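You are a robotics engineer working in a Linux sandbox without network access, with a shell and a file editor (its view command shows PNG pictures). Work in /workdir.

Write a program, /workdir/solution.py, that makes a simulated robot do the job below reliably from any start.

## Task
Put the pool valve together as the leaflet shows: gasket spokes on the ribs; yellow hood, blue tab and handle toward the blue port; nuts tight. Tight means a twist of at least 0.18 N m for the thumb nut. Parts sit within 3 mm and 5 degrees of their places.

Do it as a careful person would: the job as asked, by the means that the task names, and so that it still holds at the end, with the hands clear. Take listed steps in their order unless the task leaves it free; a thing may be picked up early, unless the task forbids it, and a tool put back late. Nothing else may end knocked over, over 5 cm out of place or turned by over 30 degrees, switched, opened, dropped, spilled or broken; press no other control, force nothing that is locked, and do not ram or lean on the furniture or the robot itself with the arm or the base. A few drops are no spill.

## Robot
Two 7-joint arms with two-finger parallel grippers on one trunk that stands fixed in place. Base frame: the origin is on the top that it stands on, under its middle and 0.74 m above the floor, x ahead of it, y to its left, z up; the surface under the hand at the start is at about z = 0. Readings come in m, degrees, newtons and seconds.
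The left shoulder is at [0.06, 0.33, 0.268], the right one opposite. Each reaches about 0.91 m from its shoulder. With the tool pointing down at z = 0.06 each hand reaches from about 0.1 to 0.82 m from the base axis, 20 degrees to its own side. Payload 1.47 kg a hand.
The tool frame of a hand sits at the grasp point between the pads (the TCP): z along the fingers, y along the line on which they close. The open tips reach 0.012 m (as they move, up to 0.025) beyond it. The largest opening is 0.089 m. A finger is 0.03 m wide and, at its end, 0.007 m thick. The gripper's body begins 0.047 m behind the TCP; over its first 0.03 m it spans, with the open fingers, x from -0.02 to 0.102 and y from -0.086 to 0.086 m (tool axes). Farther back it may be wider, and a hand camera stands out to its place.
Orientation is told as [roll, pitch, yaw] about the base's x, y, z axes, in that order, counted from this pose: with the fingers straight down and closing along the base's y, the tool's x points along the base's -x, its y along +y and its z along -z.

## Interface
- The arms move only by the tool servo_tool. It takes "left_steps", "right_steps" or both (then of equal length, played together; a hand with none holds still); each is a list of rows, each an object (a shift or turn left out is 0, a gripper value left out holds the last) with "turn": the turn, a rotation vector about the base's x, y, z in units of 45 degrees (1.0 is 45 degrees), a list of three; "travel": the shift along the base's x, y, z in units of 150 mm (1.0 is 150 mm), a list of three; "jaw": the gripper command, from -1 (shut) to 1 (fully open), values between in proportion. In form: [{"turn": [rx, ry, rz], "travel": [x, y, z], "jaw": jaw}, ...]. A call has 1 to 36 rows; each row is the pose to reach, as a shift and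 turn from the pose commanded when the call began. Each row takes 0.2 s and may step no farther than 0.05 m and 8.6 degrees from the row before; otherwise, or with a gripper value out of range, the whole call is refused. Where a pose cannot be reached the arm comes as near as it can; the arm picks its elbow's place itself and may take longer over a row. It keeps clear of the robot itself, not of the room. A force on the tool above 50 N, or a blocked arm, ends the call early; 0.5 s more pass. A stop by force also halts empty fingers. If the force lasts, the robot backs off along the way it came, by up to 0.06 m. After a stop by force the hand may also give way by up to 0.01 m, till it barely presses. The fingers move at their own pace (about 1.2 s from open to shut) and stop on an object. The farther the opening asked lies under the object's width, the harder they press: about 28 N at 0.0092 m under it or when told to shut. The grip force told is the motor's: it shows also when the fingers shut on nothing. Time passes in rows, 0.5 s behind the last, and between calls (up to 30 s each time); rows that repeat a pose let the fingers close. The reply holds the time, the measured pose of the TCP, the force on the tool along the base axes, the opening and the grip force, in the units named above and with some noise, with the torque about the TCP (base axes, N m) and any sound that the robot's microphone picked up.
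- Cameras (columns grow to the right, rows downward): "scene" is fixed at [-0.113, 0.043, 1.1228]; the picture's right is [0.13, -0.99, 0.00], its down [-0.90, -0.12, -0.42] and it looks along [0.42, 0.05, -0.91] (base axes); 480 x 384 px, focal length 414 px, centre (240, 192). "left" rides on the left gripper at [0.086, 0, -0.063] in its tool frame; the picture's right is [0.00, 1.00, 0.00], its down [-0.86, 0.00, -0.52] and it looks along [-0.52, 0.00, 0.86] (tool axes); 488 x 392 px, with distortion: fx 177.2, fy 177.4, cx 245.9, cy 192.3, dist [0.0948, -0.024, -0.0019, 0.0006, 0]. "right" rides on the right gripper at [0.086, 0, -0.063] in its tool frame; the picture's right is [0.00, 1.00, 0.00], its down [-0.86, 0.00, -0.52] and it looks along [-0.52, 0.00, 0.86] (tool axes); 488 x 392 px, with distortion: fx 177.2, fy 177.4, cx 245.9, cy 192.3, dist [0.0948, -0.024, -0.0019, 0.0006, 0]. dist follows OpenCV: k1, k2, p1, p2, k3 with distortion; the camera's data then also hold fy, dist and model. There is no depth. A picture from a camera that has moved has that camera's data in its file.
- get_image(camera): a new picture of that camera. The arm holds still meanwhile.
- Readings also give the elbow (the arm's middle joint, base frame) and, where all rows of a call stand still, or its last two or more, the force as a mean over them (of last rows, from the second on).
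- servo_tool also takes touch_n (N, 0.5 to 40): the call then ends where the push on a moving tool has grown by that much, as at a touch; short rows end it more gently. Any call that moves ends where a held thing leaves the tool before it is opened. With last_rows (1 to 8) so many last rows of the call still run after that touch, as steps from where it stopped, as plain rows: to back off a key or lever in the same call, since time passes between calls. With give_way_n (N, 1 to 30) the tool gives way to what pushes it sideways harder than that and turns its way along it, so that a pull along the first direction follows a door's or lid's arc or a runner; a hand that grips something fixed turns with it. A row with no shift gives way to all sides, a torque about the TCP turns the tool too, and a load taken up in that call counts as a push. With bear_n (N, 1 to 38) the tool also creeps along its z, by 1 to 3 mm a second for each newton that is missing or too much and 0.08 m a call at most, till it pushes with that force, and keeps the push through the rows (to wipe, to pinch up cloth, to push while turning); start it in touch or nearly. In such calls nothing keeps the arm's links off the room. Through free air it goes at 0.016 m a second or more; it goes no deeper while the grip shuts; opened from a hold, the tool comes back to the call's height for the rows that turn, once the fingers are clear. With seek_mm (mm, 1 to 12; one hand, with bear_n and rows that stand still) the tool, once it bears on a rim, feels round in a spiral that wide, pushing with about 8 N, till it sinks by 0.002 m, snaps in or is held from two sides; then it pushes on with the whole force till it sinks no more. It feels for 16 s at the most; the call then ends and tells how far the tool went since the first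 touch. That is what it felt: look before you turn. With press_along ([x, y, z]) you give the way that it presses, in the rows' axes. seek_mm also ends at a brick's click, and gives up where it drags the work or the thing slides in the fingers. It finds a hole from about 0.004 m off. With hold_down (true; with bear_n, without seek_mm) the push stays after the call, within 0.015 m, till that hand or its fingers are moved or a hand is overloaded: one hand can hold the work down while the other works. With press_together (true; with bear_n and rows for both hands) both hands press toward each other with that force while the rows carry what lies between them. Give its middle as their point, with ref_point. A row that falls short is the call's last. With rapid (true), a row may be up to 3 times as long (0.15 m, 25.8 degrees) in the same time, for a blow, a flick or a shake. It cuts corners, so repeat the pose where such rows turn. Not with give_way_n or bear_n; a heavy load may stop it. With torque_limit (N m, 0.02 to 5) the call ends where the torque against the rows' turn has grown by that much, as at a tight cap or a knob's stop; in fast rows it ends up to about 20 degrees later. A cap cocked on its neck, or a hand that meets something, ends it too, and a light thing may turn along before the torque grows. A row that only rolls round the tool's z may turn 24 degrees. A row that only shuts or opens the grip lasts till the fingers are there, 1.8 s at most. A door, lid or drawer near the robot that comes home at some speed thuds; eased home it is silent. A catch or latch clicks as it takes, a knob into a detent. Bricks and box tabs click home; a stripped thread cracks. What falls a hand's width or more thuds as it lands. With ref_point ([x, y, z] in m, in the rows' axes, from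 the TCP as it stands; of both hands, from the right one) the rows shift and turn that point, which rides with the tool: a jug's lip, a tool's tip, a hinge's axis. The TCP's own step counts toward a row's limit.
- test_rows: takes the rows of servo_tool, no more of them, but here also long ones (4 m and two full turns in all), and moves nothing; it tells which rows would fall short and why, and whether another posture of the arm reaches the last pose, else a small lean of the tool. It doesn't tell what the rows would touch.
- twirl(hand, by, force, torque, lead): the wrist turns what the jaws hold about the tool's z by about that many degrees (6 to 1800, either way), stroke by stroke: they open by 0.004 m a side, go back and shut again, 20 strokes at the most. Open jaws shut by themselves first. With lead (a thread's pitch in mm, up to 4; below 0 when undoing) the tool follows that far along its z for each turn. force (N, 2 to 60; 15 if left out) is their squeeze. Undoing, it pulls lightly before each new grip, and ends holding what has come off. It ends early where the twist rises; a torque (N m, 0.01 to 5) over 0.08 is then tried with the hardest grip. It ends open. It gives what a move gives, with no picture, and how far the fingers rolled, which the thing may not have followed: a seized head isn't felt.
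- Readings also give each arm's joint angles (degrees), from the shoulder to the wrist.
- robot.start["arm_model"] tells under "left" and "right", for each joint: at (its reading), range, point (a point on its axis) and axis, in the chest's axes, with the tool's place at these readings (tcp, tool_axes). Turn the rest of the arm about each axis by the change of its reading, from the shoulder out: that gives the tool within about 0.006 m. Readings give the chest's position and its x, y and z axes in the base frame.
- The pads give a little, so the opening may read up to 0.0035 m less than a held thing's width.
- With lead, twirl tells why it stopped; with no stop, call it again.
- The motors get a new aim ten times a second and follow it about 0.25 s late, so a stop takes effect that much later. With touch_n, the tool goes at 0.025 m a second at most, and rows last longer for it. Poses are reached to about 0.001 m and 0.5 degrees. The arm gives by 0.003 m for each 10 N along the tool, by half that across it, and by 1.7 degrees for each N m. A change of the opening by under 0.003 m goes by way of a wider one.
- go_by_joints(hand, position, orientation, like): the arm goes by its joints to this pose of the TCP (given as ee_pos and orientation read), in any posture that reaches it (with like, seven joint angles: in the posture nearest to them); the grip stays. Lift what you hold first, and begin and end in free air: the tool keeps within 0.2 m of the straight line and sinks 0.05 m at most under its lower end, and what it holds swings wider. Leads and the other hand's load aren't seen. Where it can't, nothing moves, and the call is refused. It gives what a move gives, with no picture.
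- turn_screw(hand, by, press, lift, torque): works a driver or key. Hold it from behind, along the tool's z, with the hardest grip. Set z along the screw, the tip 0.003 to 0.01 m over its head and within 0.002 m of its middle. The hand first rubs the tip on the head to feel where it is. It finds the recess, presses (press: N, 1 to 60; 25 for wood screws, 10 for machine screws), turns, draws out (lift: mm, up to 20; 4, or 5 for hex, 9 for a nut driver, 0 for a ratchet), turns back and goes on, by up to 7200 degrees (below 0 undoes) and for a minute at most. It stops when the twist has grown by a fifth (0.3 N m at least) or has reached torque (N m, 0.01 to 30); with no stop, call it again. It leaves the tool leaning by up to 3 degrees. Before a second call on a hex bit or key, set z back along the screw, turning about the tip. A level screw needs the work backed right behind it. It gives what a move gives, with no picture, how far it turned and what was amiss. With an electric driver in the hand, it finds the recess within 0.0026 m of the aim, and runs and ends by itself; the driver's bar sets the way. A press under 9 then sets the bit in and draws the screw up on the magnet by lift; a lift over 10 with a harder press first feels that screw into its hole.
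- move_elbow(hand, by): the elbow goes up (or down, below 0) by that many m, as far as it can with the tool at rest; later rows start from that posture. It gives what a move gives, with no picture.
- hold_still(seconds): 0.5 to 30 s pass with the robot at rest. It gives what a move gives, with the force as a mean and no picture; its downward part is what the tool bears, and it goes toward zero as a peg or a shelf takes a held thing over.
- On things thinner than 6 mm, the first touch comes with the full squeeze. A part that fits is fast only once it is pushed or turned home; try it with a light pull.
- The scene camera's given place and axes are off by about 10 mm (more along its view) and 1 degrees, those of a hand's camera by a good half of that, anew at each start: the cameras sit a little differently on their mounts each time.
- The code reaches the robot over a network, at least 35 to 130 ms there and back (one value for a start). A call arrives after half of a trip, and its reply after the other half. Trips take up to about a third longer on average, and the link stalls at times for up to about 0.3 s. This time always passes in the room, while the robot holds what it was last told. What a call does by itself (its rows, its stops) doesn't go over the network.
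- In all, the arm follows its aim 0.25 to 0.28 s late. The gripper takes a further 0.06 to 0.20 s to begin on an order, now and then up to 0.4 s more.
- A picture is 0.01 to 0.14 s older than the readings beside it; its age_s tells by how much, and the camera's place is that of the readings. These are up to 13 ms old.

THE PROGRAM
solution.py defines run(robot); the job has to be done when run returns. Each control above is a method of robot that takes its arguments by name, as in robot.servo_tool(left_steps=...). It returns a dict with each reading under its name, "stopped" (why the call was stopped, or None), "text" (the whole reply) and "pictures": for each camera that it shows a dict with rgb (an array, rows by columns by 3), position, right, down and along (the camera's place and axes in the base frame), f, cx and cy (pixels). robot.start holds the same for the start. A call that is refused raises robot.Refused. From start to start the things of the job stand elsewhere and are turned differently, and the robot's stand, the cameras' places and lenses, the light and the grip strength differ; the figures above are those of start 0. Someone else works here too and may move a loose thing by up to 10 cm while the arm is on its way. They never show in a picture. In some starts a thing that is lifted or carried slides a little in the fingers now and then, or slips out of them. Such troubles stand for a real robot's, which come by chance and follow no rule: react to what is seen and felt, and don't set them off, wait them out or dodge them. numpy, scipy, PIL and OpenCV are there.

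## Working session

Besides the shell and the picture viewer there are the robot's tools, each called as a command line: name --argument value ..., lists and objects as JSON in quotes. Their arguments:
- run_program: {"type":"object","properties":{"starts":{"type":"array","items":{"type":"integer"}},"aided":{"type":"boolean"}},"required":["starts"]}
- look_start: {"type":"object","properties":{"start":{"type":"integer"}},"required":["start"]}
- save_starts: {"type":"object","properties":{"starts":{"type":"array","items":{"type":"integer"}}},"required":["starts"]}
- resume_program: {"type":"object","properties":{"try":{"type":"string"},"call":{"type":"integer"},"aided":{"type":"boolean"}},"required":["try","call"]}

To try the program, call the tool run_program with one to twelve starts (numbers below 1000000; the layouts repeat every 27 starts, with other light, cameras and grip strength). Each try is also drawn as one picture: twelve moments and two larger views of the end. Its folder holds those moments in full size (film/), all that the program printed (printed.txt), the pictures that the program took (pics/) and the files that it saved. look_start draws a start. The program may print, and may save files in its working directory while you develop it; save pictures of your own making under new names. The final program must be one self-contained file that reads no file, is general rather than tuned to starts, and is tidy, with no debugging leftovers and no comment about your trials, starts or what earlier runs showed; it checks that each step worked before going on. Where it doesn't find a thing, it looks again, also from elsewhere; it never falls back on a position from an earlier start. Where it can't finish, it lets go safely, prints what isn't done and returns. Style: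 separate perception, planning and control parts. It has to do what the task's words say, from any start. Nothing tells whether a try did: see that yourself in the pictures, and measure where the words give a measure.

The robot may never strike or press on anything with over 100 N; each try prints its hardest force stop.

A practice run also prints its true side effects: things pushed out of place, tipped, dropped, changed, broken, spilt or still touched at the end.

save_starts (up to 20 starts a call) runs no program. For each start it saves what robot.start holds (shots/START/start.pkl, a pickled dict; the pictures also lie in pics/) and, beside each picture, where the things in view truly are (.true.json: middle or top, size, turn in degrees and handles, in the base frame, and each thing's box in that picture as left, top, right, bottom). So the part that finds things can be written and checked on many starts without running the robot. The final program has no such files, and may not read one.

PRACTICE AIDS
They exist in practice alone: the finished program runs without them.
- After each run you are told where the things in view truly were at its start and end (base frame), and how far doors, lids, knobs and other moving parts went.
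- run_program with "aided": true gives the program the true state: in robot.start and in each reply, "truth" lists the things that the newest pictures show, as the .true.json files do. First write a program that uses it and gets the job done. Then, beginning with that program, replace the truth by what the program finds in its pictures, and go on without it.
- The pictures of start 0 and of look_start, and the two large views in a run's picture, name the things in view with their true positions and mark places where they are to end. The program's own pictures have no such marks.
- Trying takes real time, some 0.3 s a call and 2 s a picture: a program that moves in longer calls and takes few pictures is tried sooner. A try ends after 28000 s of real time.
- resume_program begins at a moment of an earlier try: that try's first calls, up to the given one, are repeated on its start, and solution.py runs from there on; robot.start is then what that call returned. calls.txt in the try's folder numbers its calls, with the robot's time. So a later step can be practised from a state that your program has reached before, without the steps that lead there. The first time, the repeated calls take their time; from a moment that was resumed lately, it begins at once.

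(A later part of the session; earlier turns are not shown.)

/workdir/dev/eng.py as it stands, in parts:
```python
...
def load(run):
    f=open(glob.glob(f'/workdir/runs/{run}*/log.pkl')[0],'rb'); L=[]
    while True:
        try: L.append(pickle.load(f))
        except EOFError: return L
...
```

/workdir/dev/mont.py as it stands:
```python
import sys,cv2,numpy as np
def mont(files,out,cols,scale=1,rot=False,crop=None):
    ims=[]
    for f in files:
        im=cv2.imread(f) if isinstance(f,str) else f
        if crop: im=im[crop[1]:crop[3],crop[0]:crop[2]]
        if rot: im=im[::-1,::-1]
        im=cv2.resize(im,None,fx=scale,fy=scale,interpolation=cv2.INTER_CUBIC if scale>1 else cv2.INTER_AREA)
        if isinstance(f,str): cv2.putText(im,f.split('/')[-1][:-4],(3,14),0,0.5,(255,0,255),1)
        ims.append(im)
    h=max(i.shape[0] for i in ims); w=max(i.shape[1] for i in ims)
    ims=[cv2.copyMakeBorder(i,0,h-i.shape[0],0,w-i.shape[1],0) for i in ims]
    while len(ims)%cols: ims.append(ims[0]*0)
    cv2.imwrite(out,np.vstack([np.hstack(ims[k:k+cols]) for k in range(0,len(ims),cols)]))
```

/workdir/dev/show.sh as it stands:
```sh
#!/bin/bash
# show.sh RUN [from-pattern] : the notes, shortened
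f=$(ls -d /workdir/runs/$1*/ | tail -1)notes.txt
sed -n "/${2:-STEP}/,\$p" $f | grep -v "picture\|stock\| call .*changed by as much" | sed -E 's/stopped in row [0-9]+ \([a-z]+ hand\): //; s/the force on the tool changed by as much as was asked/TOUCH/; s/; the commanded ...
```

```bash
cd /workdir && W=200 dev/show.sh 019_start1 "STEP 9" "travel\|settled"
```

```text
 434.7 STEP 9 handle after call 276 
 434.7 choose handle (422.6 -249.6 12.3 y-10.2 t92.7) to_other_hand 4.587 right (453.0 -268.1 28.3 y-10.2 t177.2) | err [1.9 1. -1.2] true y-10 t90
 443.6 track handle 0.8638 (420.7 -250.3 11.6 y-9.3 t89.3) 2 | err [0. 1.1 -0.8] true y-10 t90
 451.9 at grip [-0.35 0.63 12.04] TOUCH 
 454.9 SETBACK the fingers missed the handle 
 457.9 choose handle (420.7 -250.3 11.6 y-9.3 t89.3) to_other_hand 4.952 right (511.5 -282.2 30.1 y-9.3 t179.0) | err [0. 1.1 -0.8] true y-10 t90
 466.7 track handle 0.8232 (341.3 -273.0 12.0 y-7.9 t89.6) 2 | err [-0.3 0.5 -1. ] true y-8 t90
 466.7 choose handle (341.3 -273.0 12.0 y-7.9 t89.6) to_other_hand 4.154 left (372.4 -289.3 29.2 y-7.9 t179.6) | err [-0.3 0.5 -1. ] true y-8 t90
 483.7 track handle 0.8712 (341.8 -272.8 12.3 y-7.8 t89.6) 4 | err [0.2 0.7 -0.6] true y-8 t90
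 490.7 at grip [-0.02 0.31 -1.12] 
 492.1 clasp handle 0.0232 0.0215 [-0.36 0.15 0.14] 
 499.0 regard handle (460.9 -122.3 129.6 y24.5 t44.8) 0.4856 [-0.5701 0.3706 0.1558] [-0.0125 -0.5829 -0.2783] | err [-0.1 -0.7 -1. ] true y24 t45
 499.0 loose handle (460.9 -122.3 129.6 y24.5 t44.8) 0.4865 [-0.5867 0.3758 0.1653] [-0.0253 -0.5931 -0.2848] | err [-0.1 -0.7 -1. ] true y24 t45
 505.9 regard handle (461.0 -122.3 129.6 y24.8 t44.2) 0.4444 [0.0855 0.0658 0.0711] [-0.5486 0.3818 -0.0913] | err [-0.1 -0.4 -0.8] true y24 t45
 505.9 loose handle (461.0 -122.3 129.6 y24.8 t44.2) 0.4463 [0.0779 0.0733 0.0734] [-0.5612 0.3779 -0.0948] | err [-0.1 -0.4 -0.8] true y24 t45
 514.4 at grip [-1.46 -0.89 0.66] 
 515.7 clasp handle 0.0257 0.0244 [-0.11 0.09 0.41] 
 533.3 regard handle (340.7 -0.1 179.6 y-89.7 t0.7) 0.4882 [-0.66 -0.2 1.63] [-0.5459 -0.5141 0.0548] | err [-0.1 -0.5 -1.8] true y-90 t1
 533.3 loose handle (340.8 0.3 179.5 y-89.7 t0.8) 0.5323 [-0.25 -0.13 1.76] [-0.8882 0.4509 -0.0198] | err [0.1 0. -2.7] true y-90 t1
 535.8 insert [-0.27 -0.14 29.91] [-0.0281 0.2115 0.0229] [0.1 0. -0.2] 
 535.8 insert [-0.27 -0.14 29.91] [-0.0281 0.2115 0.0229] [0.1 0. -0.2] 
 537.7 insert [0.03 0.76 -1.89] [-0.0281 0.2115 0.0229] [-0.5 -0.9 -1.2] 
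 542.5 INSPECT handle 0.8954 (340.2 1.4 125.6 y-89.7 t0.6) [2.04 0.64] 1 | err [-0.6 0.2 -1.5] true y-90 t0
 542.5 STEP 10 pin after call 344 
 542.5 choose pin (459.9 -372.8 18.5 y107.5 t89.7) to_seat 7.144 right (437.1 -380.0 40.6 y17.5 t161.7) | err [0.3 0.6 0.5] true y-69 t90
 551.8 track pin 0.6883 (460.3 -373.0 17.9 y111.2 t91.2) 2 | err [0.5 0.8 -0.2] true y-69 t90
 560.3 at grip [-1.07 0.81 0.86] 
 561.5 clasp pin 0.015 0.016 [0.34 -0.1 0.13] 
 568.0 regard pin (290.3 -0.0 164.2 y89.5 t85.8) 0.4679 [-0.6221 -0.1842 0.3695] [-0.74 4.44 0.04] | err [1.1 1.1 -0.2] true y-91 t89
 568.0 loose pin (290.2 -0.1 163.9 y89.4 t85.0) 0.5121 [-0.9873 -0.1906 0.2107] [-0.8 5.19 0.06] | err [1. 1. -0.5] true y-91 t89
 572.3 insert [-37.64 -0.19 0.1 ] [-0.0861 -0.0039 0.1831] [0.4 0.3 -0.2] 
 572.3 insert [-37.64 -0.19 0.1 ] [-0.0861 -0.0039 0.1831] [0.4 0.3 -0.2] 
 574.5 insert [2.22 -0.6 -0.05] [0.0025 0.104 0.3052] [-1.8 0.7 -0.1] 
 579.5 INSPECT pin 0.7709 (327.7 -0.9 135.9 y91.4 t89.1) [3.62 1.69] 1 | err [0.5 -0.7 -2. ] true y-89 t87
 584.0 INSPECT pin 0.8281 (327.7 -1.0 136.3 y91.6 t88.2) [3.24 2.71] 2 | err [0.5 -0.7 -1.5] true y-89 t87
 585.9 END real 813.5 cpu 41.93 
```

View /workdir/runs/019_start1/film.png

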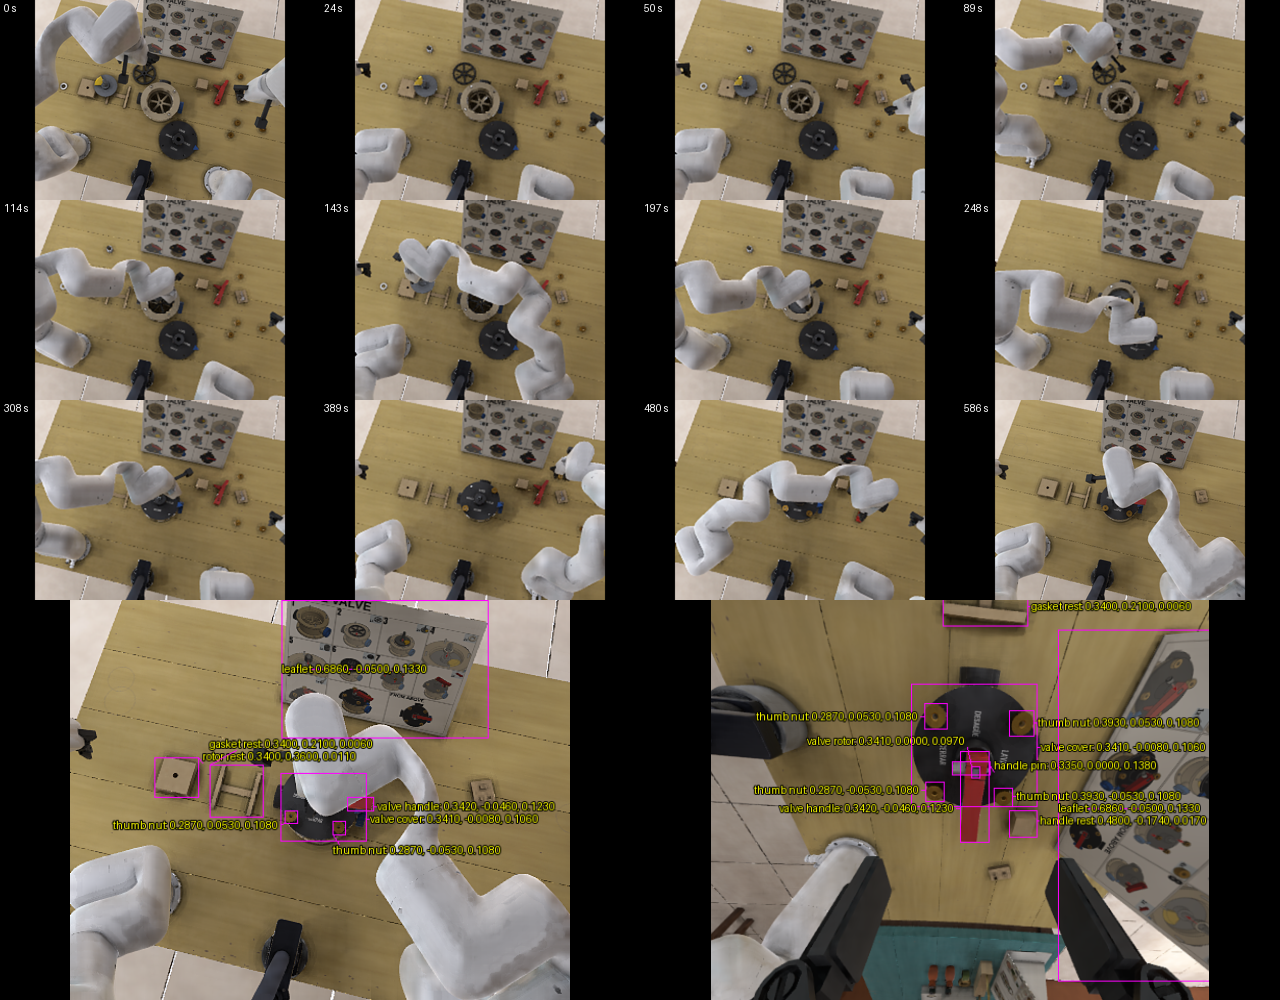

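```bash
cd /workdir && W=190 dev/show.sh 019_start2 "STEP 9" "travel\|settled" | head -90
```

```text
 536.1 STEP 9 handle after call 334 
 536.1 choose handle (392.2 -125.7 33.9 y66.0 t0.3) to_seat 0.6801 left (390.7 -129.4 62.9 y66.0 t179.7) | err [-3. -2.4 -0.1] true y-113 t0
 557.6 track handle 0.7641 (395.4 -124.9 33.3 y66.0 t1.7) 2 | err [0.3 -1.7 -1.8] true y-113 t0
 566.6 at grip [-1.09 0.86 -0.09] 
 568.0 clasp handle 0.025 0.0244 [0.12 0.04 0.1 ] 
 575.9 regard handle (290.1 -0.1 181.5 y-90.9 t1.4) 0.4038 [-0.155 0.3073 -0.5335] [0.61 1.4 0.56] | err [-0.5 1.5 -0.4] true y90 t1
 575.9 loose handle (290.2 0.3 181.3 y-90.9 t1.6) 0.4053 [-0.5832 0.2144 -0.3261] [0.83 1.46 0.55] | err [-0.4 1.9 -0.5] true y90 t1
 580.2 insert [0.08 -0.58 31.03] [-0.2731 -0.0854 0.0736] [0.2 -4.7 2.2] 
 580.2 insert [0.08 -0.58 31.03] [-0.2731 -0.0854 0.0736] [0.2 -4.7 2.2] 
 581.7 insert [-0.47 -2.08 18.24] [-0.4732 0.0147 -0.0239] [0.7 -0.7 -0.2] TOUCH 
 582.8 regard handle (289.6 -1.9 145.2 y-90.5 t0.5) 0.4063 [-0.145 -0.0281 0.0818] [0.1457 -0.046 -0.0298] | err [-0.8 1.8 -0.4] true y90 t0
 582.8 loose handle (289.6 -1.4 144.9 y-90.5 t0.7) 0.411 [-0.6612 -0.0393 0.3026] [0.1556 0.2123 -0.0428] | err [-0.8 2.3 -0.4] true y90 t0
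 582.8 insert [-0.45 -1.94 18.16] [-0.427 -0.1311 0.005 ] [0.06 -1.24 -0.58] 
 582.8 insert [-0.45 -1.94 18.16] [-0.427 -0.1311 0.005 ] [0.06 -1.24 -0.58] 
 584.4 insert [-0.25 -2.39 15.25] [-0.327 -0.1311 0.0049] [-0.1 -1. -0.5] TOUCH 
 601.6 insert [-0.93 -2.42 14.99] [-1.03 -0.12 -1.49] [-0.5 -2.6 7.15] 
 601.6 insert [-0.93 -2.42 14.99] [-1.03 -0.12 -1.49] [-0.5 -2.6 7.15] 
 602.6 insert [-0.82 -2.27 15.08] [-0.93 -0.12 -1.49] [0.1 0.3 1.2] TOUCH 
 608.2 insert [-0.18 -3.62 14.8 ] [-1.23 -0.01 -1.59] [0. -1. 4.3] 
 608.2 insert [-0.18 -3.62 14.8 ] [-1.23 -0.01 -1.59] [0. -1. 4.3] 
 609.3 insert [-0.54 -3.17 15.01] [-1.33 -0.11 -1.59] [0.1 -0.4 0.6] TOUCH 
 626.5 insert [-0.39 -1.72 15.13] [-1.74 -0.24 -5.7 ] [-0.89 -2.4 7.19] 
 626.5 insert [-0.39 -1.72 15.13] [-1.74 -0.24 -5.7 ] [-0.89 -2.4 7.19] 
 627.6 insert [-0.39 -1.82 15.23] [-1.74 -0.24 -5.7 ] [0.2 0.8 1.3] TOUCH 
 627.6 SETBACK the handle did not go in 
 632.4 regard handle (289.5 1.5 181.7 y-90.5 t0.4) 0.4051 [-0.2595 0.0185 0.0944] [0.0573 0.1951 -0.0336] | err [-0.9 2.2 0. ] true y90 t1
 632.4 loose handle (289.5 1.8 181.5 y-90.5 t0.3) 0.4022 [-0.5674 -0.0542 0.2372] [0.1489 0.1709 0.006 ] | err [-0.9 2.5 -0.1] true y90 t1
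 636.6 insert [-0.42 -0.98 30.66] [-0.4215 0.1123 -0.1521] [0.8 -4.5 -0.4] 
 636.6 insert [-0.42 -0.98 30.66] [-0.4215 0.1123 -0.1521] [0.8 -4.5 -0.4] 
 638.1 insert [-0.28 -1.72 17.56] [-0.5217 0.013 -0.2548] [-0.4 -1.2 1. ] TOUCH 
 639.2 regard handle (290.2 -1.2 142.2 y-91.1 t2.1) 0.3757 [-0.51 -0.23 2.31] [-0.03 -2.62 0.29] | err [-0.7 3.7 0.7] true y90 t2
 639.2 loose handle (290.1 -3.2 141.2 y-91.1 t1.1) 0.4658 [1.49 -0.16 3.35] [-0.09 -1.67 0.26] | err [-0.8 1.6 0.4] true y90 t2
 639.2 insert [0.04 -3.21 14.2 ] [1.15 0.1 -0.53] [-0.32 -0.46 0.53] 
 639.2 insert [0.04 -3.21 14.2 ] [1.15 0.1 -0.53] [-0.32 -0.46 0.53] 
 640.7 insert [0.19 -3.82 14.02] [0.9465 0.0044 -0.5322] [-0.6 -0.2 1.1] TOUCH 
 657.9 insert [1.7 -3.6 13.83] [0.75 0.08 -3.73] [-0.52 -2.94 7.29] 
 657.9 insert [1.7 -3.6 13.83] [0.75 0.08 -3.73] [-0.52 -2.94 7.29] 
 659.0 insert [2.35 -5.31 13.65] [0.55 -0.01 -3.73] [-0.9 -0.8 2.2] TOUCH 
 664.6 insert [2.66 -6.98 13.07] [0.25 -0. -3.43] [-0.9 -1.4 4.3] 
 664.6 insert [2.66 -6.98 13.07] [0.25 -0. -3.43] [-0.9 -1.4 4.3] 
 665.7 insert [2.85 -6.64 13.48] [0.15 0. -3.53] [0.1 -0.8 -0.1] TOUCH 
 682.9 insert [6.27 -5.93 13.48] [0.15 0.1 -3.93] [-0.4 -2.55 7.19] 
 682.9 insert [6.27 -5.93 13.48] [0.15 0.1 -3.93] [-0.4 -2.55 7.19] 
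 683.9 insert [6.03 -4.2 13.85] [0.55 0.19 -3.83] [-0.2 -0.6 0.4] TOUCH 
 683.9 SETBACK the handle did not go in 
 688.8 regard handle (289.4 -0.0 182.6 y-90.2 t0.6) 0.3736 [0.1458 0.1624 -0.1818] [-0.0879 -0.5364 -0.1959] | err [-0.8 1.7 0.2] true y90 t1
 688.8 loose handle (289.5 -0.2 182.7 y-90.3 t0.3) 0.3934 [0.2958 0.0742 -0.2908] [-0.1164 -0.2553 -0.0678] | err [-0.8 1.5 0.5] true y90 t1
 693.0 insert [0.09 -0.2 31.62] [-0.0155 -0.0051 -0.2416] [-1.2 -3.4 3.4] 
 693.0 insert [0.09 -0.2 31.62] [-0.0155 -0.0051 -0.2416] [-1.2 -3.4 3.4] 
 694.1 insert [0.48 -1.06 28.73] [-0.1152 0.195 -0.2435] [-0.4 -3. -0.1] TOUCH 
 695.2 regard handle (290.1 -0.9 156.7 y-90.9 t0.5) 0.4151 [0.1398 0.0237 0.0124] [-0.0033 0.1561 -0.0117] | err [-0.5 1.8 0.2] true y90 t0
 695.2 loose handle (290.1 -1.7 157.2 y-90.9 t0.1) 0.4024 [0.9582 0.0171 -0.4159] [0.0013 -0.2725 -0.0138] | err [-0.5 1. 0.3] true y90 t0
 695.2 insert [0.11 -0.91 29.73] [-0.4717 -0.1011 -0.327 ] [0.28 -6.21 -1.23] 
 695.2 insert [0.11 -0.91 29.73] [-0.4717 -0.1011 -0.327 ] [0.28 -6.21 -1.23] 
 697.1 insert [0.33 -2.52 14.75] [-0.6719 -0.3012 -0.2245] [0.2 -1. 0.6] TOUCH 
 714.4 insert [0.85 -2.14 14.83] [-1.48 -0.28 -1.92] [-0.43 -2.59 7.24] 
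 714.4 insert [0.85 -2.14 14.83] [-1.48 -0.28 -1.92] [-0.43 -2.59 7.24] 
 715.4 insert [0.74 -2.14 14.93] [-1.48 -0.28 -2.02] [-0.4 0. 1.5] TOUCH 
 721.0 insert [1.93 -3.28 14.39] [-2.08 -0.37 -1.62] [0.1 -1.1 3.9] 
 721.0 insert [1.93 -3.28 14.39] [-2.08 -0.37 -1.62] [0.1 -1.1 3.9] 
 722.0 insert [2.07 -3.14 14.5 ] [-2.18 -0.47 -1.72] [-0.4 -0.7 -0.3] TOUCH 
 739.3 insert [4.3 -1.96 14.89] [-2.08 -0.34 -3.72] [-0.57 -2.43 7.21] 
 739.3 insert [4.3 -1.96 14.89] [-2.08 -0.34 -3.72] [-0.57 -2.43 7.21] 
 740.3 insert [4.94 -2.47 14.71] [-2.29 -0.43 -3.81] [1.6 0. 0.5] TOUCH 
 740.3 SETBACK the handle did not go in 
 745.2 regard handle (290.2 -1.2 182.2 y-90.5 t0.5) 0.4085 [0.1335 -0.0526 -0.1265] [-0.0209 0.4399 0.0402] | err [-1.2 1.4 0.7] true y90 t1
 745.2 loose handle (290.1 -2.3 182.7 y-90.4 t0.3) 0.4269 [1.18 0.02 -0.65] [-0.0067 -0.1334 -0.071 ] | err [-1.2 0.4 0.7] true y90 t1
 749.3 insert [-0.04 -0.86 30.69] [-0.2114 -0.1815 0.0348] [1. -4.1 4.9] 
 749.3 insert [-0.04 -0.86 30.69] [-0.2114 -0.1815 0.0348] [1. -4.1 4.9] 
 750.4 insert [-0.63 -0.61 29.91] [-0.3116 0.1189 -0.1652] [0.8 -4.8 -0.8] TOUCH 
 751.5 regard handle (288.9 -0.5 157.6 y-90.7 t0.7) 0.4118 [0.1692 -0.0172 -0.0708] [0.1101 0.5254 -0.0702] | err [-0.7 2.1 0.2] true y90 t1
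 751.5 loose handle (288.8 -0.6 157.6 y-90.7 t0.8) 0.4069 [0.272 0.0022 -0.1223] [0.0882 0.6245 -0.0954] | err [-0.7 2. 0.3] true y90 t1
 751.5 insert [-1.17 -0.57 30.56] [-0.6362 0.1085 -0.1913] [1.19 -6.4 -0.88] 
 751.5 insert [-1.17 -0.57 30.56] [-0.6362 0.1085 -0.1913] [1.19 -6.4 -0.88] 
 753.5 insert [-1.45 -2.22 15.47] [-0.7357 0.2099 -0.3909] [0.9 -1.9 -0.7] TOUCH 
 769.7 insert [-7.58 -8.48 13.03] [-1.45 -0.45 -3.59] [-0.46 -2.25 7.09] 
 769.7 insert [-7.58 -8.48 13.03] [-1.45 -0.45 -3.59] [-0.46 -2.25 7.09] 
Traceback (most recent call last):
 File "solution.py", line 2039, in run
 try: _run(_Recorder(robot))
 ~~~~^^^^^^^^^^^^^^^^^^
 File "solution.py", line 1984, in run
 fitter.assemble()
 ~~~~~~~~~~~~~~~^^
 File "solution.py", line 1957, in assemble
 self.advance(seat)
 ~~~~~~~~~~~~^^^^^^
 File "solution.py", line 2065, in _advance_saving
 _advance(F, seat)
 ~~~~~~~~^^^^^^^^^
```

```bash
cd /workdir && W=190 dev/show.sh 019_start6 "STEP 9" "travel\|settled"
```

```text
 539.8 STEP 9 handle after call 343 
 539.8 choose handle (491.7 54.5 13.1 y96.4 t91.0) to_other_hand 4.405 left (498.3 150.9 29.4 y96.4 t178.9) | err [-1.3 1.1 -0.1] true y96 t90
 556.7 track handle 0.8903 (493.5 52.8 11.4 y96.3 t89.4) 2 | err [0.5 -0.7 -2. ] true y96 t90
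 563.6 at grip [-0.91 -1.17 -0.77] 
 565.1 clasp handle 0.0176 0.0155 [-0.16 0.12 0.09] 
 568.1 SETBACK the fingers missed the handle 
 571.5 choose handle (493.5 52.8 11.4 y96.3 t89.4) to_other_hand 6.261 right (502.3 80.6 31.5 y-83.5 t165.4) | err [0.5 -0.7 -2. ] true y96 t90
 587.2 track handle 0.9056 (505.7 53.1 13.0 y104.0 t90.0) 2 | err [-1.2 0.1 -0. ] true y103 t90
 595.6 at grip [0.34 0.09 1.31] 
 597.1 clasp handle 0.0231 0.0215 [0.03 -0.13 -0.08] 
 604.5 regard handle (459.8 -117.7 130.6 y-144.8 t53.3) 0.5393 [0.0293 -0.3403 0.7715] [0.0628 -0.1065 0.6328] | err [-0.8 0.2 -0.8] true y-145 t54
 604.5 loose handle (459.8 -117.7 130.6 y-144.8 t53.3) 0.5301 [0.0255 -0.3397 0.7696] [0.0603 -0.1058 0.647 ] | err [-0.8 0.2 -0.8] true y-145 t54
 612.0 regard handle (460.2 -117.7 131.3 y-145.0 t52.8) 0.4858 [0.2711 -0.0563 -0.7513] [0.4775 -0.038 -0.054 ] | err [-0.5 0.3 -0.1] true y-145 t54
 612.0 loose handle (460.2 -117.7 131.3 y-145.0 t52.8) 0.4922 [0.2749 -0.064 -0.7739] [0.5303 -0.0495 -0.0321] | err [-0.5 0.4 -0. ] true y-145 t54
 620.4 at grip [0.2796 0.3823 0.2617] 
 621.8 clasp handle 0.0256 0.0244 [-0.2 -0.05 0.39] 
 631.8 regard handle (339.6 100.7 179.6 y-89.6 t0.4) 0.501 [-0.64 -0.03 1.49] [0.0841 0.2285 -0.3194] | err [-0. -0.6 -1.6] true y-90 t1
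 631.8 loose handle (339.8 98.6 179.2 y-89.6 t0.4) 0.5591 [-2.72 0.11 1.86] [-0.2619 -0.0366 -0.3124] | err [0.1 -2.7 -1.8] true y-90 t1
 635.1 insert [-0.03 0.17 30.29] [-0.0438 -0.0987 -0.3053] [0.4 -0.3 -0.9] 
 635.1 insert [-0.03 0.17 30.29] [-0.0438 -0.0987 -0.3053] [0.4 -0.3 -0.9] 
 637.1 insert [-0.3342 -0.232 -0.3121] [-0.0438 -0.0987 -0.3053] [1.1 -1.2 0. ] 
 642.1 INSPECT handle 0.9978 (339.8 99.8 125.8 y-89.8 t0.7) [1.19 0.71] 1 | err [-0.1 -0.5 -1.1] true y-90 t0
 642.1 STEP 10 pin after call 406 
 642.1 choose pin (415.4 -184.5 18.5 y79.5 t87.9) to_seat 7.873 left (391.3 -180.0 39.8 y-10.5 t159.9) | err [3.1 2. 0.8] true y-109 t90
 649.8 track pin 0.617 (413.4 -185.7 18.0 y74.5 t88.8) 2 | err [0.9 0.2 0.1] true y-109 t90
 658.1 at grip [-0.1432 0.1782 0.8301] 
 659.5 clasp pin 0.0152 0.016 [-0.04 0.2 0.41] 
 665.4 regard pin (290.2 102.2 164.3 y90.1 t88.5) 0.5108 [-1.16 -0.17 0.46] [-0.02 1.93 0. ] | err [1. 1.1 -0.5] true y-90 t92
 665.4 loose pin (289.8 102.3 163.6 y90.2 t89.1) 0.5194 [-1.94 -0.13 0.06] [0.05 1.28 -0. ] | err [0.6 1.3 -1.3] true y-90 t92
 669.6 insert [-38.67 -0.78 0.37] [-0.0977 -0.096 0.179 ] [-0.5 -0.5 -0.3] 
 669.6 insert [-38.67 -0.78 0.37] [-0.0977 -0.096 0.179 ] [-0.5 -0.5 -0.3] 
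 671.8 insert [2.4 -0.24 2.75] [-0.0325 -0.5022 0.2065] [-1. 0.9 -2.5] 
 676.8 INSPECT pin 0.8477 (325.3 100.7 134.7 y92.3 t89.0) [5.33 1.99] 1 | err [0.1 1. -3.1] true y-88 t87
 681.0 INSPECT pin 0.7645 (326.1 100.2 137.1 y92.9 t85.1) [2.89 5.06] 2 | err [0.8 0.4 -0.3] true y-88 t87
 681.0 SETBACK the pin does not sit right 
 693.4 INSPECT handle 0.9194 (340.5 101.3 124.9 y-88.7 t0.6) [2.55 1.18] 2 | err [-0.5 0.9 -1.8] true y-89 t0
 693.4 choose pin (326.1 100.2 137.1 y91.6 t85.1) to_seat 2.331 right (308.4 99.7 156.2 y1.6 t175.1) | err [0.8 0.4 -0.3] true y-88 t87
 710.3 track pin 0.8412 (325.9 100.0 137.3 y91.3 t84.1) 2 | err [0.7 0.2 0.1] true y-88 t87
 719.1 at grip [-0.7018 0.0137 -0.8886] 
 720.5 clasp pin 0.0155 0.016 [0.08 -0.16 0. ] 
 726.3 regard pin (288.3 98.9 163.8 y90.5 t89.8) 0.5631 [-0.9958 -0.1518 -0.6641] [0.1862 -0.1852 -0.0005] | err [-0.9 -0.1 -1.1] true y-90 t92
 726.3 loose pin (287.7 98.8 163.2 y90.6 t90.4) 0.6134 [-1.64 -0.13 -1.27] [0.2529 -0.8337 0.001 ] | err [-1.5 -0.1 -1.9] true y-90 t92
 730.5 insert [-38.86 -1.3 -0.36] [-0.0929 -0.1382 -0.255 ] [-0.3 -0.8 -0.2] 
 730.5 insert [-38.86 -1.3 -0.36] [-0.0929 -0.1382 -0.255 ] [-0.3 -0.8 -0.2] 
 732.8 insert [1.56 -0.15 -0.62] [-0.0927 0.0616 -0.0549] [-3.6 0. 0.5] 
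 737.8 INSPECT pin 0.6187 (324.4 100.4 136.8 y91.3 t84.8) [4.27 5.34] 1 | err [0.2 0.6 -0.5] true y-88 t87
 742.0 INSPECT pin 0.8702 (325.0 100.4 137.2 y91.5 t86.8) [3.56 3.41] 2 | err [0.8 0.6 -0.3] true y-88 t87
 744.0 END real 990.6 cpu 43.64 
```

```bash
cd /workdir/dev && cat t17.py && cat > t23.py <<'EOF'
from eng import *
run,a,b=sys.argv[1],float(sys.argv[2]),float(sys.argv[3]); L=load(run)
for i,(n,kw,r) in enumerate(L):
    if isinstance(r,str) or not a<=r.get('clock',-1)<=b: continue
    side='left' if 'left_steps' in kw or kw.get('hand')=='left' or kw.get('camera')=='left' else 'right' if 'right_steps' in kw or kw.get('hand')=='right' or kw.get('camera')=='right' else None
    rows=kw.get(f'{side}_steps',[])
    s='%d %.1f %s %s n=%d '%(i,r['clock'],n[:5],side,len(rows))
    if rows: s+='last %s jaw %.2f '%(np.round(np.array(rows[-1]['travel'])*150,1),rows[-1]['jaw'])
    if side and side+'_ee_pos' in r: s+='pos %s gap %.1f F %s'%(np.round(np.array(r[side+'_ee_pos'])*1e3,1),r[side+'_finger_gap']*1e3,r[side+'_contact_force'])
    t=r.get('truth') or []; t=t.get('things',[]) if isinstance(t,dict) else t
    if n=='get_image': s+=str([(x['name'].split()[-1],x['centre'],x['yaw'],x['tilt']) for x in t if x['name'].split()[-1] in sys.argv[4:]])
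    print(s,{k:v for k,v in kw.items() if 'steps' not in k and k not in('hand','camera')} or '',(r.get('stopped') or '')[:40])
EOF
python3 t23.py 019_start6 664 682 pin handle; python3 t23.py 019_start6 725 745 pin handle;  python3 t23.py 019_start1 567 585 pin handle; W=190 ./show.sh 019_start3 "STEP 10" "travel"
```

```text
from eng import *
import sys
L=load(sys.argv[1]); c=0
for i,(n,kw,r) in enumerate(L[:int(sys.argv[3])]):
    if isinstance(r,dict):
        c=r.get('clock',c); T=r.get('truth'); T=T['things'] if isinstance(T,dict) else T or []
        s=sys.argv[4] if len(sys.argv)>4 else 'right'
        print(i,n,c,r.get(s+'_ee_pos'),r.get(s+'_finger_gap'),r.get(s+'_gripper_force'),r.get(s+'_contact_force'),[(t['centre'],t['yaw'],t['tilt']) for t in T if any(w in t['name'] for w in sys.argv[2].split(','))],(r.get('stopped') or '')[:50])
421 664.3 servo left n=12 last [-123.6  273.5   97.9] jaw -1.00 pos [265.8  96.1 187.6] gap 15.2 F [0.4, 0.5, -0.6]  
422 665.4 hold_ None n=0  {'seconds': 0.5} 
424 667.1 servo left n=4 last [  0.3  -2.8 -24.3] jaw -1.00 pos [266.4  91.8 163. ] gap 15.2 F [0.1, 0.2, 0.1]  
425 667.9 servo left n=1 last [-0.2  1.   0.7] jaw -1.00 pos [266.5  93.1 163.8] gap 15.2 F [0.4, -0.4, 0.2]  
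426 668.8 servo left n=1 last [-0.3 -0.3 -0.1] jaw -1.00 pos [266.1  93.3 162.7] gap 15.2 F [0.4, 0.3, 0.0]  
427 669.6 servo left n=1 last [ 0.1 -0.5  1. ] jaw -1.00 pos [265.5  92.2 164. ] gap 15.2 F [-0.5, -0.5, -0.3]  
428 671.8 servo left n=2 last [40.7  0.2 -0. ] jaw -1.00 pos [306.4  92.7 166.2] gap 15.2 F [-1.0, 0.9, -2.5] {'touch_n': 4} 
429 672.8 servo left n=1 last [0. 0. 0.] jaw -0.53 pos [306.4  92.7 166.3] gap 21.4 F [0.1, -0.2, 0.2]  
430 673.9 servo left n=2 last [ 0.  0. 30.] jaw -0.53 pos [305.7  91.5 194.5] gap 21.4 F [0.1, 0.5, -0.2]  
431 675.7 servo left n=1 last [0. 0. 0.] jaw 1.00 pos [305.5  91.4 195.1] gap 88.8 F [-0.1, 0.4, 0.2]  
432 676.8 hold_ None n=0  {'seconds': 0.5} 
434 680.0 servo left n=12 last [22.3  8.5  4.9] jaw 1.00 pos [328.7 100.2 198.1] gap 88.8 F [-0.1, -0.1, 0.1]  
435 681.0 hold_ None n=0  {'seconds': 0.5} 
462 725.2 servo right n=1 last [  3.    0.3 -21.3] jaw -1.00 pos [272.5  99.5 185.6] gap 15.5 F [0.3, -0.3, -0.3]  
463 726.3 hold_ None n=0  {'seconds': 0.5} 
465 727.9 servo right n=4 last [  1.6   0.9 -24.4] jaw -1.00 pos [275.3 101.6 160.7] gap 15.5 F [-0.7, 0.8, 0.6]  
466 728.9 servo right n=1 last [-1.7 -2.  -0.5] jaw -1.00 pos [273.6  99.9 159.6] gap 15.5 F [-0.2, -0.4, -0.5]  
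467 729.7 servo right n=1 last [ 0.  -0.3  0.6] jaw -1.00 pos [274.4 100.6 161.4] gap 15.5 F [0.6, 0.1, 0.5]  
468 730.5 servo right n=1 last [-0.8 -1.  -1.2] jaw -1.00 pos [272.7  98.6 159.8] gap 15.5 F [-0.3, -0.8, -0.2]  
469 732.8 servo right n=2 last [40.9  0.2 -0. ] jaw -1.00 pos [313.2  99.7 159.6] gap 15.5 F [-3.6, 0.0, 0.5] {'touch_n': 4} 
470 734.0 servo right n=1 last [0. 0. 0.] jaw -0.37 pos [313.9  99.4 159.7] gap 28.5 F [-1.7, 0.8, 0.3]  
471 735.0 servo right n=2 last [ 0.   0.  35.3] jaw -0.37 pos [314.4  98.6 196. ] gap 28.5 F [0.1, -0.3, 0.8]  
472 736.7 servo right n=1 last [0. 0. 0.] jaw 1.00 pos [314.4  98.7 195.8] gap 88.8 F [0.7, -0.2, -0.7]  
473 737.8 hold_ None n=0  {'seconds': 0.5} 
475 740.9 servo right n=12 last [13.4  1.2  4.2] jaw 1.00 pos [327.6 100.2 200.6] gap 88.8 F [0.6, -0.3, 0.3]  
476 742.0 hold_ None n=0  {'seconds': 0.5} 
478 744.0 servo right n=6 last [ 0.   0.  99.5] jaw 1.00 pos [327.4  99.  300.8] gap 88.8 F [0.1, 0.2, 0.6]  
359 567.0 servo right n=15 last [-173.   388.1   97.6] jaw -1.00 pos [265.9   6.2 186.7] gap 15.0 F [0.1, -0.8, 1.0]  
360 568.0 hold_ None n=0  {'seconds': 0.5} 
362 569.7 servo right n=4 last [  1.3   0.  -23.1] jaw -1.00 pos [267.3   7.  163.3] gap 15.0 F [-0.1, 0.2, -0.7]  
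363 570.5 servo right n=1 last [ 0.1 -1.   0.6] jaw -1.00 pos [267.5   6.  164.6] gap 15.0 F [-0.8, -0.1, -1.6]  
364 571.6 servo right n=1 last [-0.1  0.  -0.7] jaw -1.00 pos [266.9   6.4 163.1] gap 15.0 F [-0.2, 0.0, -0.4]  
365 572.3 servo right n=1 last [ 0.5 -0.4  0.8] jaw -1.00 pos [267.7   5.9 164. ] gap 15.0 F [0.4, 0.3, -0.2]  
366 574.5 servo right n=1 last [39.6  0.1 -0. ] jaw -1.00 pos [307.6   5.4 163.9] gap 15.0 F [-1.8, 0.7, -0.1] {'touch_n': 4} 
367 575.7 servo right n=1 last [0. 0. 0.] jaw -0.53 pos [308.1   4.4 163.7] gap 20.7 F [-0.7, -0.3, 0.4]  
368 576.7 servo right n=2 last [ 0.   0.  31.3] jaw -0.53 pos [306.6   5.7 195.1] gap 20.7 F [0.3, -0.1, 0.1]  
369 578.5 servo right n=1 last [0. 0. 0.] jaw 1.00 pos [305.8   5.9 195.1] gap 88.4 F [-0.1, 0.4, 0.0]  
370 579.5 hold_ None n=0  {'seconds': 0.5} 
372 582.9 servo right n=13 last [22.  -6.   4.9] jaw 1.00 pos [329.   -0.8 201.1] gap 88.4 F [0.2, -0.2, -0.6]  
373 584.0 hold_ None n=0  {'seconds': 0.5} 
 460.6 STEP 10 pin after call 311 
 460.6 choose pin (537.9 -469.5 18.0 y110.2 t88.9) to_seat 7.389 right (515.2 -477.9 39.7 y20.2 t160.9) | err [2.3 1.2 0.2] true y-70 t90
 470.7 track pin 0.6937 (536.5 -470.1 17.5 y109.3 t89.8) 2 | err [0.8 0.5 -0.4] true y-70 t90
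 477.6 settled [0.0007 -0.0006 0.0002] [0.3731 -0.2049 0.0158] 
 478.7 at grip [0.1375 0.8242 0.9399] 
 479.9 clasp pin 0.015 0.016 [-0.44 -0.26 2.58] 
 486.7 regard pin (290.7 -102.4 162.1 y88.6 t88.2) 0.5224 [-0.7758 0.1244 0.7676] [-1.4 1.22 0.03] | err [0.5 -0.5 -0.6] true y-92 t89
 486.7 loose pin (290.5 -103.0 161.1 y88.4 t94.2) 0.5584 [-1.94 0.15 0.54] [-1.6 -5.88 -0.16] | err [0.3 -1.6 -2.5] true y-92 t89
 490.6 settled [0.0002 0.0001 0.0005] [0.0324 0.1824 0.1045] 
 490.6 insert [-37.8 0.07 0.38] [0.0324 0.1824 0.1045] [-0.1 0.7 -0.9] 
 490.6 insert [-37.8 0.07 0.38] [0.0324 0.1824 0.1045] [-0.1 0.7 -0.9] 
 493.1 insert [2.76 0.37 1.24] [0.0144 0.2807 0.1045] [0.6 0.6 -0.4] TOUCH 
 497.9 INSPECT pin 0.8959 (327.4 -100.3 135.8 y87.1 t89.0) [3.64 2.66] 1 | err [0.2 -0.6 -2.1] true y-94 t87
 502.7 INSPECT pin 0.9061 (327.5 -99.9 136.6 y87.0 t87.7) [2.85 2.92] 2 | err [0.3 -0.1 -1.1] true y-94 t87
 504.6 END real 685.4 cpu 31.56 
```

```bash
cd /workdir && for s in 1 2 3 6; do echo == $s; W=170 dev/show.sh 019_start$s "calibrated" "travel\|settled\|insert\|loose\|clasp\|regard\|choose\|at grip" | awk '/STEP 9/{exit} {print}' ; done
```

```text
== 1
 71.0 calibrated 0.4294 (340.0 -0.0 -0.0 y-89.9 t0.0) 
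 71.0 STEP 0 gasket after call 44 
 94.3 track gasket 0.8794 (478.1 113.7 0.1 y17.4 t0.1) 2 | err [0.1 -0.3 0.1] true y-43 t0
 120.3 INSPECT gasket 0.8363 (340.2 -0.8 50.8 y29.2 t0.8) [1.12 1.22] 1 | err [0.2 -0.8 0.8] true y-30 t0
 120.3 STEP 1 rotor after call 70 
 133.7 track rotor 0.8267 (368.8 278.1 17.8 y72.4 t7.9) 2 | err [0. -0. -0.6] true y73 t8
 159.2 INSPECT rotor 0.768 (339.2 -1.1 60.0 y-90.0 t0.3) [1.35 0.37] 1 | err [0.4 -1.2 0. ] true y-90 t0
 159.2 STEP 2 washer after call 93 
 170.6 track washer 0.8705 (324.3 484.9 0.1 y3.5 t0.9) 2 | err [0.4 -0.1 0.1] true y-4 t0
 202.1 INSPECT washer 0.8517 (339.8 1.3 78.2 y-74.9 t2.7) [1.38 2.71] 1 | err [-0.1 0.2 0.2] true y-80 t0
 206.3 INSPECT washer 0.9169 (340.0 1.0 78.4 y-74.9 t2.7) [1.09 2.66] 2 | err [0.1 0.1 0.4] true y-80 t0
 206.3 STEP 3 spring after call 127 
 214.7 track spring 0.8228 (562.0 315.5 -0.3 y1.2 t2.1) 2 | err [0.3 -0.2 -0.3] true y75 t0
 243.9 INSPECT spring 0.8827 (340.3 -1.7 83.2 y-44.9 t1.2) [2.02 1.23] 1 | err [0.6 0.3 -0.8] true y30 t0
 243.9 STEP 4 cover after call 154 
 253.4 track cover 0.9805 (196.7 -117.5 -0.5 y-101.7 t0.2) 2 | err [0.1 -0.5 -1.3] true y-102 t0
 282.0 INSPECT cover 0.9793 (339.6 0.5 84.1 y-89.7 t0.4) [1.14 0.44] 1 | err [-0.2 0.3 -1.7] true y-90 t0
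 282.0 STEP 5 nut after call 181 
 287.9 REFUSED 186 go_by_joints it found no way there; nothing moved 
 291.8 track nut 0.7448 (272.2 -348.0 0.2 y-0.4 t0.6) 2 | err [0.3 -0.1 -0.3] true y37 t0
 312.6 STEP 6 nut after call 202 
 326.0 track nut 0.7505 (335.2 -369.7 -0.7 y-4.4 t1.4) 2 | err [0.3 0.1 -1.2] true y-143 t0
 372.3 STEP 7 nut after call 233 
 382.4 track nut 0.7307 (565.0 -348.9 -0.4 y-1.5 t0.5) 2 | err [0. 0. -0.9] true y38 t0
 404.6 STEP 8 nut after call 255 
 413.3 track nut 0.7489 (333.8 -487.1 -0.7 y-7.6 t1.5) 2 | err [-0.1 0.7 -1.2] true y-87 t0
== 2
 75.1 calibrated 0.532 (290.0 0.0 0.0 y-90.5 t0.0) 
 75.1 STEP 0 gasket after call 43 
 108.0 track gasket 0.934 (177.3 148.1 -0.2 y33.0 t0.3) 2 | err [0.3 0.1 -0.2] true y-147 t0
 136.1 INSPECT gasket 0.9128 (290.0 -0.3 50.7 y29.2 t0.6) [0.7321 0.6928] 1 | err [0. 0.7 0.7] true y-150 t0
 136.1 STEP 1 rotor after call 72 
 147.1 track rotor 0.9567 (241.6 409.7 16.3 y-132.4 t16.2) 2 | err [-0.2 -0.8 -0.2] true y-131 t16
 176.6 INSPECT rotor 0.9538 (289.9 0.3 59.6 y-90.4 t0.2) [0.469 0.2365] 1 | err [-0. -0.5 -0.4] true y-90 t0
 176.6 STEP 2 washer after call 100 
 189.7 track washer 0.8727 (519.9 240.0 -0.4 y3.0 t0.7) 2 | err [-0.1 -0.1 -0.4] true y132 t0
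 221.3 INSPECT washer 0.916 (289.4 -0.1 77.9 y-45.5 t1.4) [0.78 1.41] 1 | err [-0.6 -0.2 -0.1] true y86 t0
 221.3 STEP 3 spring after call 132 
 231.2 track spring 0.7353 (421.4 103.5 -0.2 y-1.7 t1.8) 2 | err [-0.2 -0.4 -0.2] true y114 t0
 244.9 SETBACK the fingers missed the spring 
 257.7 track spring 0.7897 (364.0 105.5 -0.5 y-0.5 t1.7) 2 | err [0.2 0.8 -0.5] true y117 t0
 272.9 track spring 0.7672 (364.0 105.1 -0.2 y5.7 t1.7) 4 | err [0.2 0.4 -0.2] true y117 t0
 301.6 INSPECT spring 0.9428 (290.7 0.3 83.9 y29.5 t2.8) [0.85 2.79] 1 | err [0.9 -0.1 -0.1] true y146 t0
 305.9 INSPECT spring 0.912 (291.4 0.7 83.7 y32.1 t2.7) [1.62 2.66] 2 | err [1.1 0.2 -0.3] true y146 t0
 305.9 STEP 4 cover after call 188 
 324.1 track cover 0.974 (158.8 -127.0 -0.4 y-84.2 t0.2) 2 | err [-0.4 -0.1 -1.1] true y-84 t0
 351.1 INSPECT cover 0.9972 (290.2 0.5 84.6 y-90.5 t0.5) [0.7224 0.5332] 1 | err [0.1 0.2 -1.3] true y-90 t0
 351.1 STEP 5 nut after call 215 
 359.9 track nut 0.7682 (274.5 -403.8 -0.4 y14.5 t0.6) 2 | err [-0.5 0.1 -0.9] true y-88 t0
 383.2 STEP 6 nut after call 236 
 397.0 track nut 0.8183 (396.9 -428.5 -0.9 y11.6 t0.1) 2 | err [-0.1 0.5 -1.4] true y121 t0
 422.4 STEP 7 nut after call 263 
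 431.4 track nut 0.7768 (201.1 -463.0 -0.4 y1.0 t0.3) 2 | err [0.1 -0. -0.9] true y141 t0
 446.7 call 278 servo_tool the held thing left the tool [] 
 446.7 SETBACK the nut slipped out of the fingers 
 458.3 find nut [0.416 -0.2426 0.1152] 0.7588 (393.8 -406.1 13.8 y155.8 t90.1) | err [-0.7 1.7 1.7] true y-23 t90
 472.6 track nut 0.7521 (394.8 -408.0 12.3 y155.3 t89.4) 2 | err [0.3 -0.3 0.4] true y-23 t90
 496.9 STEP 8 nut after call 309 
 510.7 track nut 0.7413 (158.4 -529.2 -0.3 y7.6 t0.7) 2 | err [-0.5 -0.1 -0.8] true y-114 t0
== 3
 71.0 calibrated 0.5223 (340.1 -100.0 -0.0 y-89.9 t0.0) 
 71.0 STEP 0 gasket after call 45 
 97.7 track gasket 0.9431 (462.2 60.5 -0.0 y-3.5 t0.2) 2 | err [0.3 -0.5 -0. ] true y-4 t0
 126.2 INSPECT gasket 0.8634 (340.5 -100.3 50.3 y-89.8 t0.7) [0.6492 0.6692] 1 | err [0.5 -0.3 0.3] true y-90 t0
 126.2 STEP 1 rotor after call 73 
 139.5 track rotor 0.9424 (176.6 135.8 15.7 y-38.2 t15.8) 2 | err [-0.1 0.2 -0.7] true y-38 t16
 165.5 INSPECT rotor 0.8683 (339.5 -98.7 59.7 y-90.1 t0.4) [1.41 0.47] 1 | err [-0.6 0. -0.3] true y-90 t0
 165.5 STEP 2 washer after call 99 
 179.4 track washer 0.8763 (518.0 259.2 -0.3 y4.0 t0.7) 2 | err [0. 0.2 -0.3] true y148 t0
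 206.6 INSPECT washer 0.8482 (339.1 -100.3 77.9 y-29.9 t1.0) [1.13 0.96] 1 | err [0.2 -0.3 -0.1] true y120 t0
 206.6 STEP 3 spring after call 126 
 213.8 track spring 0.6588 (217.0 -20.5 -1.1 y-0.1 t2.1) 2 | err [-0.6 0.3 -1.2] true y17 t0
 242.5 INSPECT spring 0.9079 (339.0 -100.1 83.7 y30.2 t2.8) [1.29 2.8 ] 1 | err [0.3 -0.5 -0.3] true y45 t0
 246.8 INSPECT spring 0.9701 (338.8 -100.1 82.6 y30.0 t1.8) [2.15 1.81] 2 | err [0.1 -0.2 -1.4] true y45 t0
 246.8 STEP 4 cover after call 156 
 254.2 track cover 0.9797 (307.7 -303.3 -0.5 y-107.4 t0.2) 2 | err [0.3 -0.1 -1.3] true y-107 t0
 282.0 INSPECT cover 0.9835 (339.1 -100.0 84.3 y-89.8 t0.3) [1.2 0.32] 1 | err [0.2 -0.3 -1.5] true y-90 t0
 282.0 STEP 5 nut after call 183 
 294.4 track nut 0.6966 (600.9 -323.6 0.2 y-0.5 t0.4) 2 | err [-0. -0.5 -0.3] true y-106 t0
 320.6 STEP 6 nut after call 208 
 328.4 track nut 0.7913 (355.7 -475.3 -0.8 y7.6 t0.6) 2 | err [-0.2 0.6 -1.3] true y-144 t0
 353.0 STEP 7 nut after call 232 
 362.2 track nut 0.8011 (375.0 -583.7 -0.5 y7.7 t0.5) 2 | err [0. 0.2 -1. ] true y127 t0
 385.8 STEP 8 nut after call 256 
 395.5 track nut 0.8113 (554.4 -569.9 -0.7 y-6.2 t0.8) 2 | err [0.3 0. -1.2] true y-164 t0
 425.2 call 282 servo_tool it sank and bears again, or is held from two sides [] 
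== 6
 68.5 calibrated 0.4796 (340.0 99.9 -0.0 y-89.7 t0.0) 
 68.5 STEP 0 gasket after call 45 
 99.6 track gasket 0.9192 (316.1 307.7 11.3 y35.4 t6.9) 2 | err [0.1 0.2 0.2] true y35 t7
 128.7 track gasket 0.9703 (179.4 181.7 -0.0 y30.1 t0.1) 2 | err [-0.6 -0.3 -0. ] true y30 t0
 156.8 track gasket 0.9749 (181.6 181.4 -0.1 y30.3 t0.1) 2 | err [-0.4 0.4 -0.1] true y30 t0
 184.9 INSPECT gasket 0.9721 (338.7 99.5 50.2 y-29.4 t0.3) [1.33 0.44] 1 | err [-0.3 -0.5 0.2] true y-30 t0
 184.9 STEP 1 rotor after call 113 
 197.5 track rotor 0.7862 (534.2 469.2 16.0 y-117.0 t16.7) 2 | err [0.5 0.9 -0.6] true y-117 t16
 227.0 INSPECT rotor 0.8624 (338.9 100.3 58.8 y-89.8 t0.3) [1.62 0.32] 1 | err [0.1 0.2 -1.2] true y-90 t0
 227.0 STEP 2 washer after call 143 
 235.5 track washer 0.8085 (503.0 318.0 -0.1 y2.8 t0.7) 2 | err [0.1 0. -0.1] true y-159 t0
 268.1 call 167 servo_tool it sank and bears again, or is held from two sides [] 
 273.7 INSPECT washer 0.9543 (340.2 101.1 79.5 y-14.7 t1.9) [1.66 1.92] 1 | err [0.2 -0. 1.5] true y-175 t0
 273.7 STEP 3 spring after call 172 
 282.2 track spring 0.7934 (283.4 555.3 -0.2 y-10.3 t1.9) 2 | err [-0.2 0.6 -0.2] true y-94 t0
 312.2 INSPECT spring 0.9648 (340.2 98.9 83.8 y-89.8 t3.3) [1.16 3.33] 1 | err [-0.3 0.4 -0.2] true y178 t0
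 316.5 INSPECT spring 0.9233 (341.2 97.7 82.7 y-91.2 t1.3) [3. 1.32] 2 | err [0.1 -0. -1.3] true y178 t0
 316.5 STEP 4 cover after call 202 
 329.5 track cover 0.9954 (228.9 -107.2 -0.8 y78.9 t0.1) 2 | err [0.4 -0.3 -1.5] true y78 t0
 362.5 INSPECT cover 0.9317 (339.8 100.2 84.0 y-89.8 t0.3) [1. 0.3] 1 | err [-0.2 0.1 -1.7] true y-90 t0
 362.5 STEP 5 nut after call 231 
 374.0 track nut 0.9013 (517.6 -222.1 0.0 y-4.0 t0.5) 2 | err [0.5 -0.1 -0.5] true y18 t0
 398.6 STEP 6 nut after call 257 
 413.5 track nut 0.7254 (260.5 -258.6 -0.4 y7.1 t0.1) 2 | err [0.5 0.4 -0.9] true y128 t0
 438.2 STEP 7 nut after call 284 
 449.5 track nut 0.8721 (326.6 -306.2 -0.6 y12.9 t0.1) 2 | err [-0.4 -0.2 -1.1] true y-105 t0
 477.1 STEP 8 nut after call 312 
 482.9 REFUSED 315 go_by_joints it found no way there; nothing moved 
 494.5 track nut 0.7059 (226.4 -379.6 -0.3 y2.9 t1.2) 2 | err [-0.4 -0.5 -0.8] true y-140 t0
```

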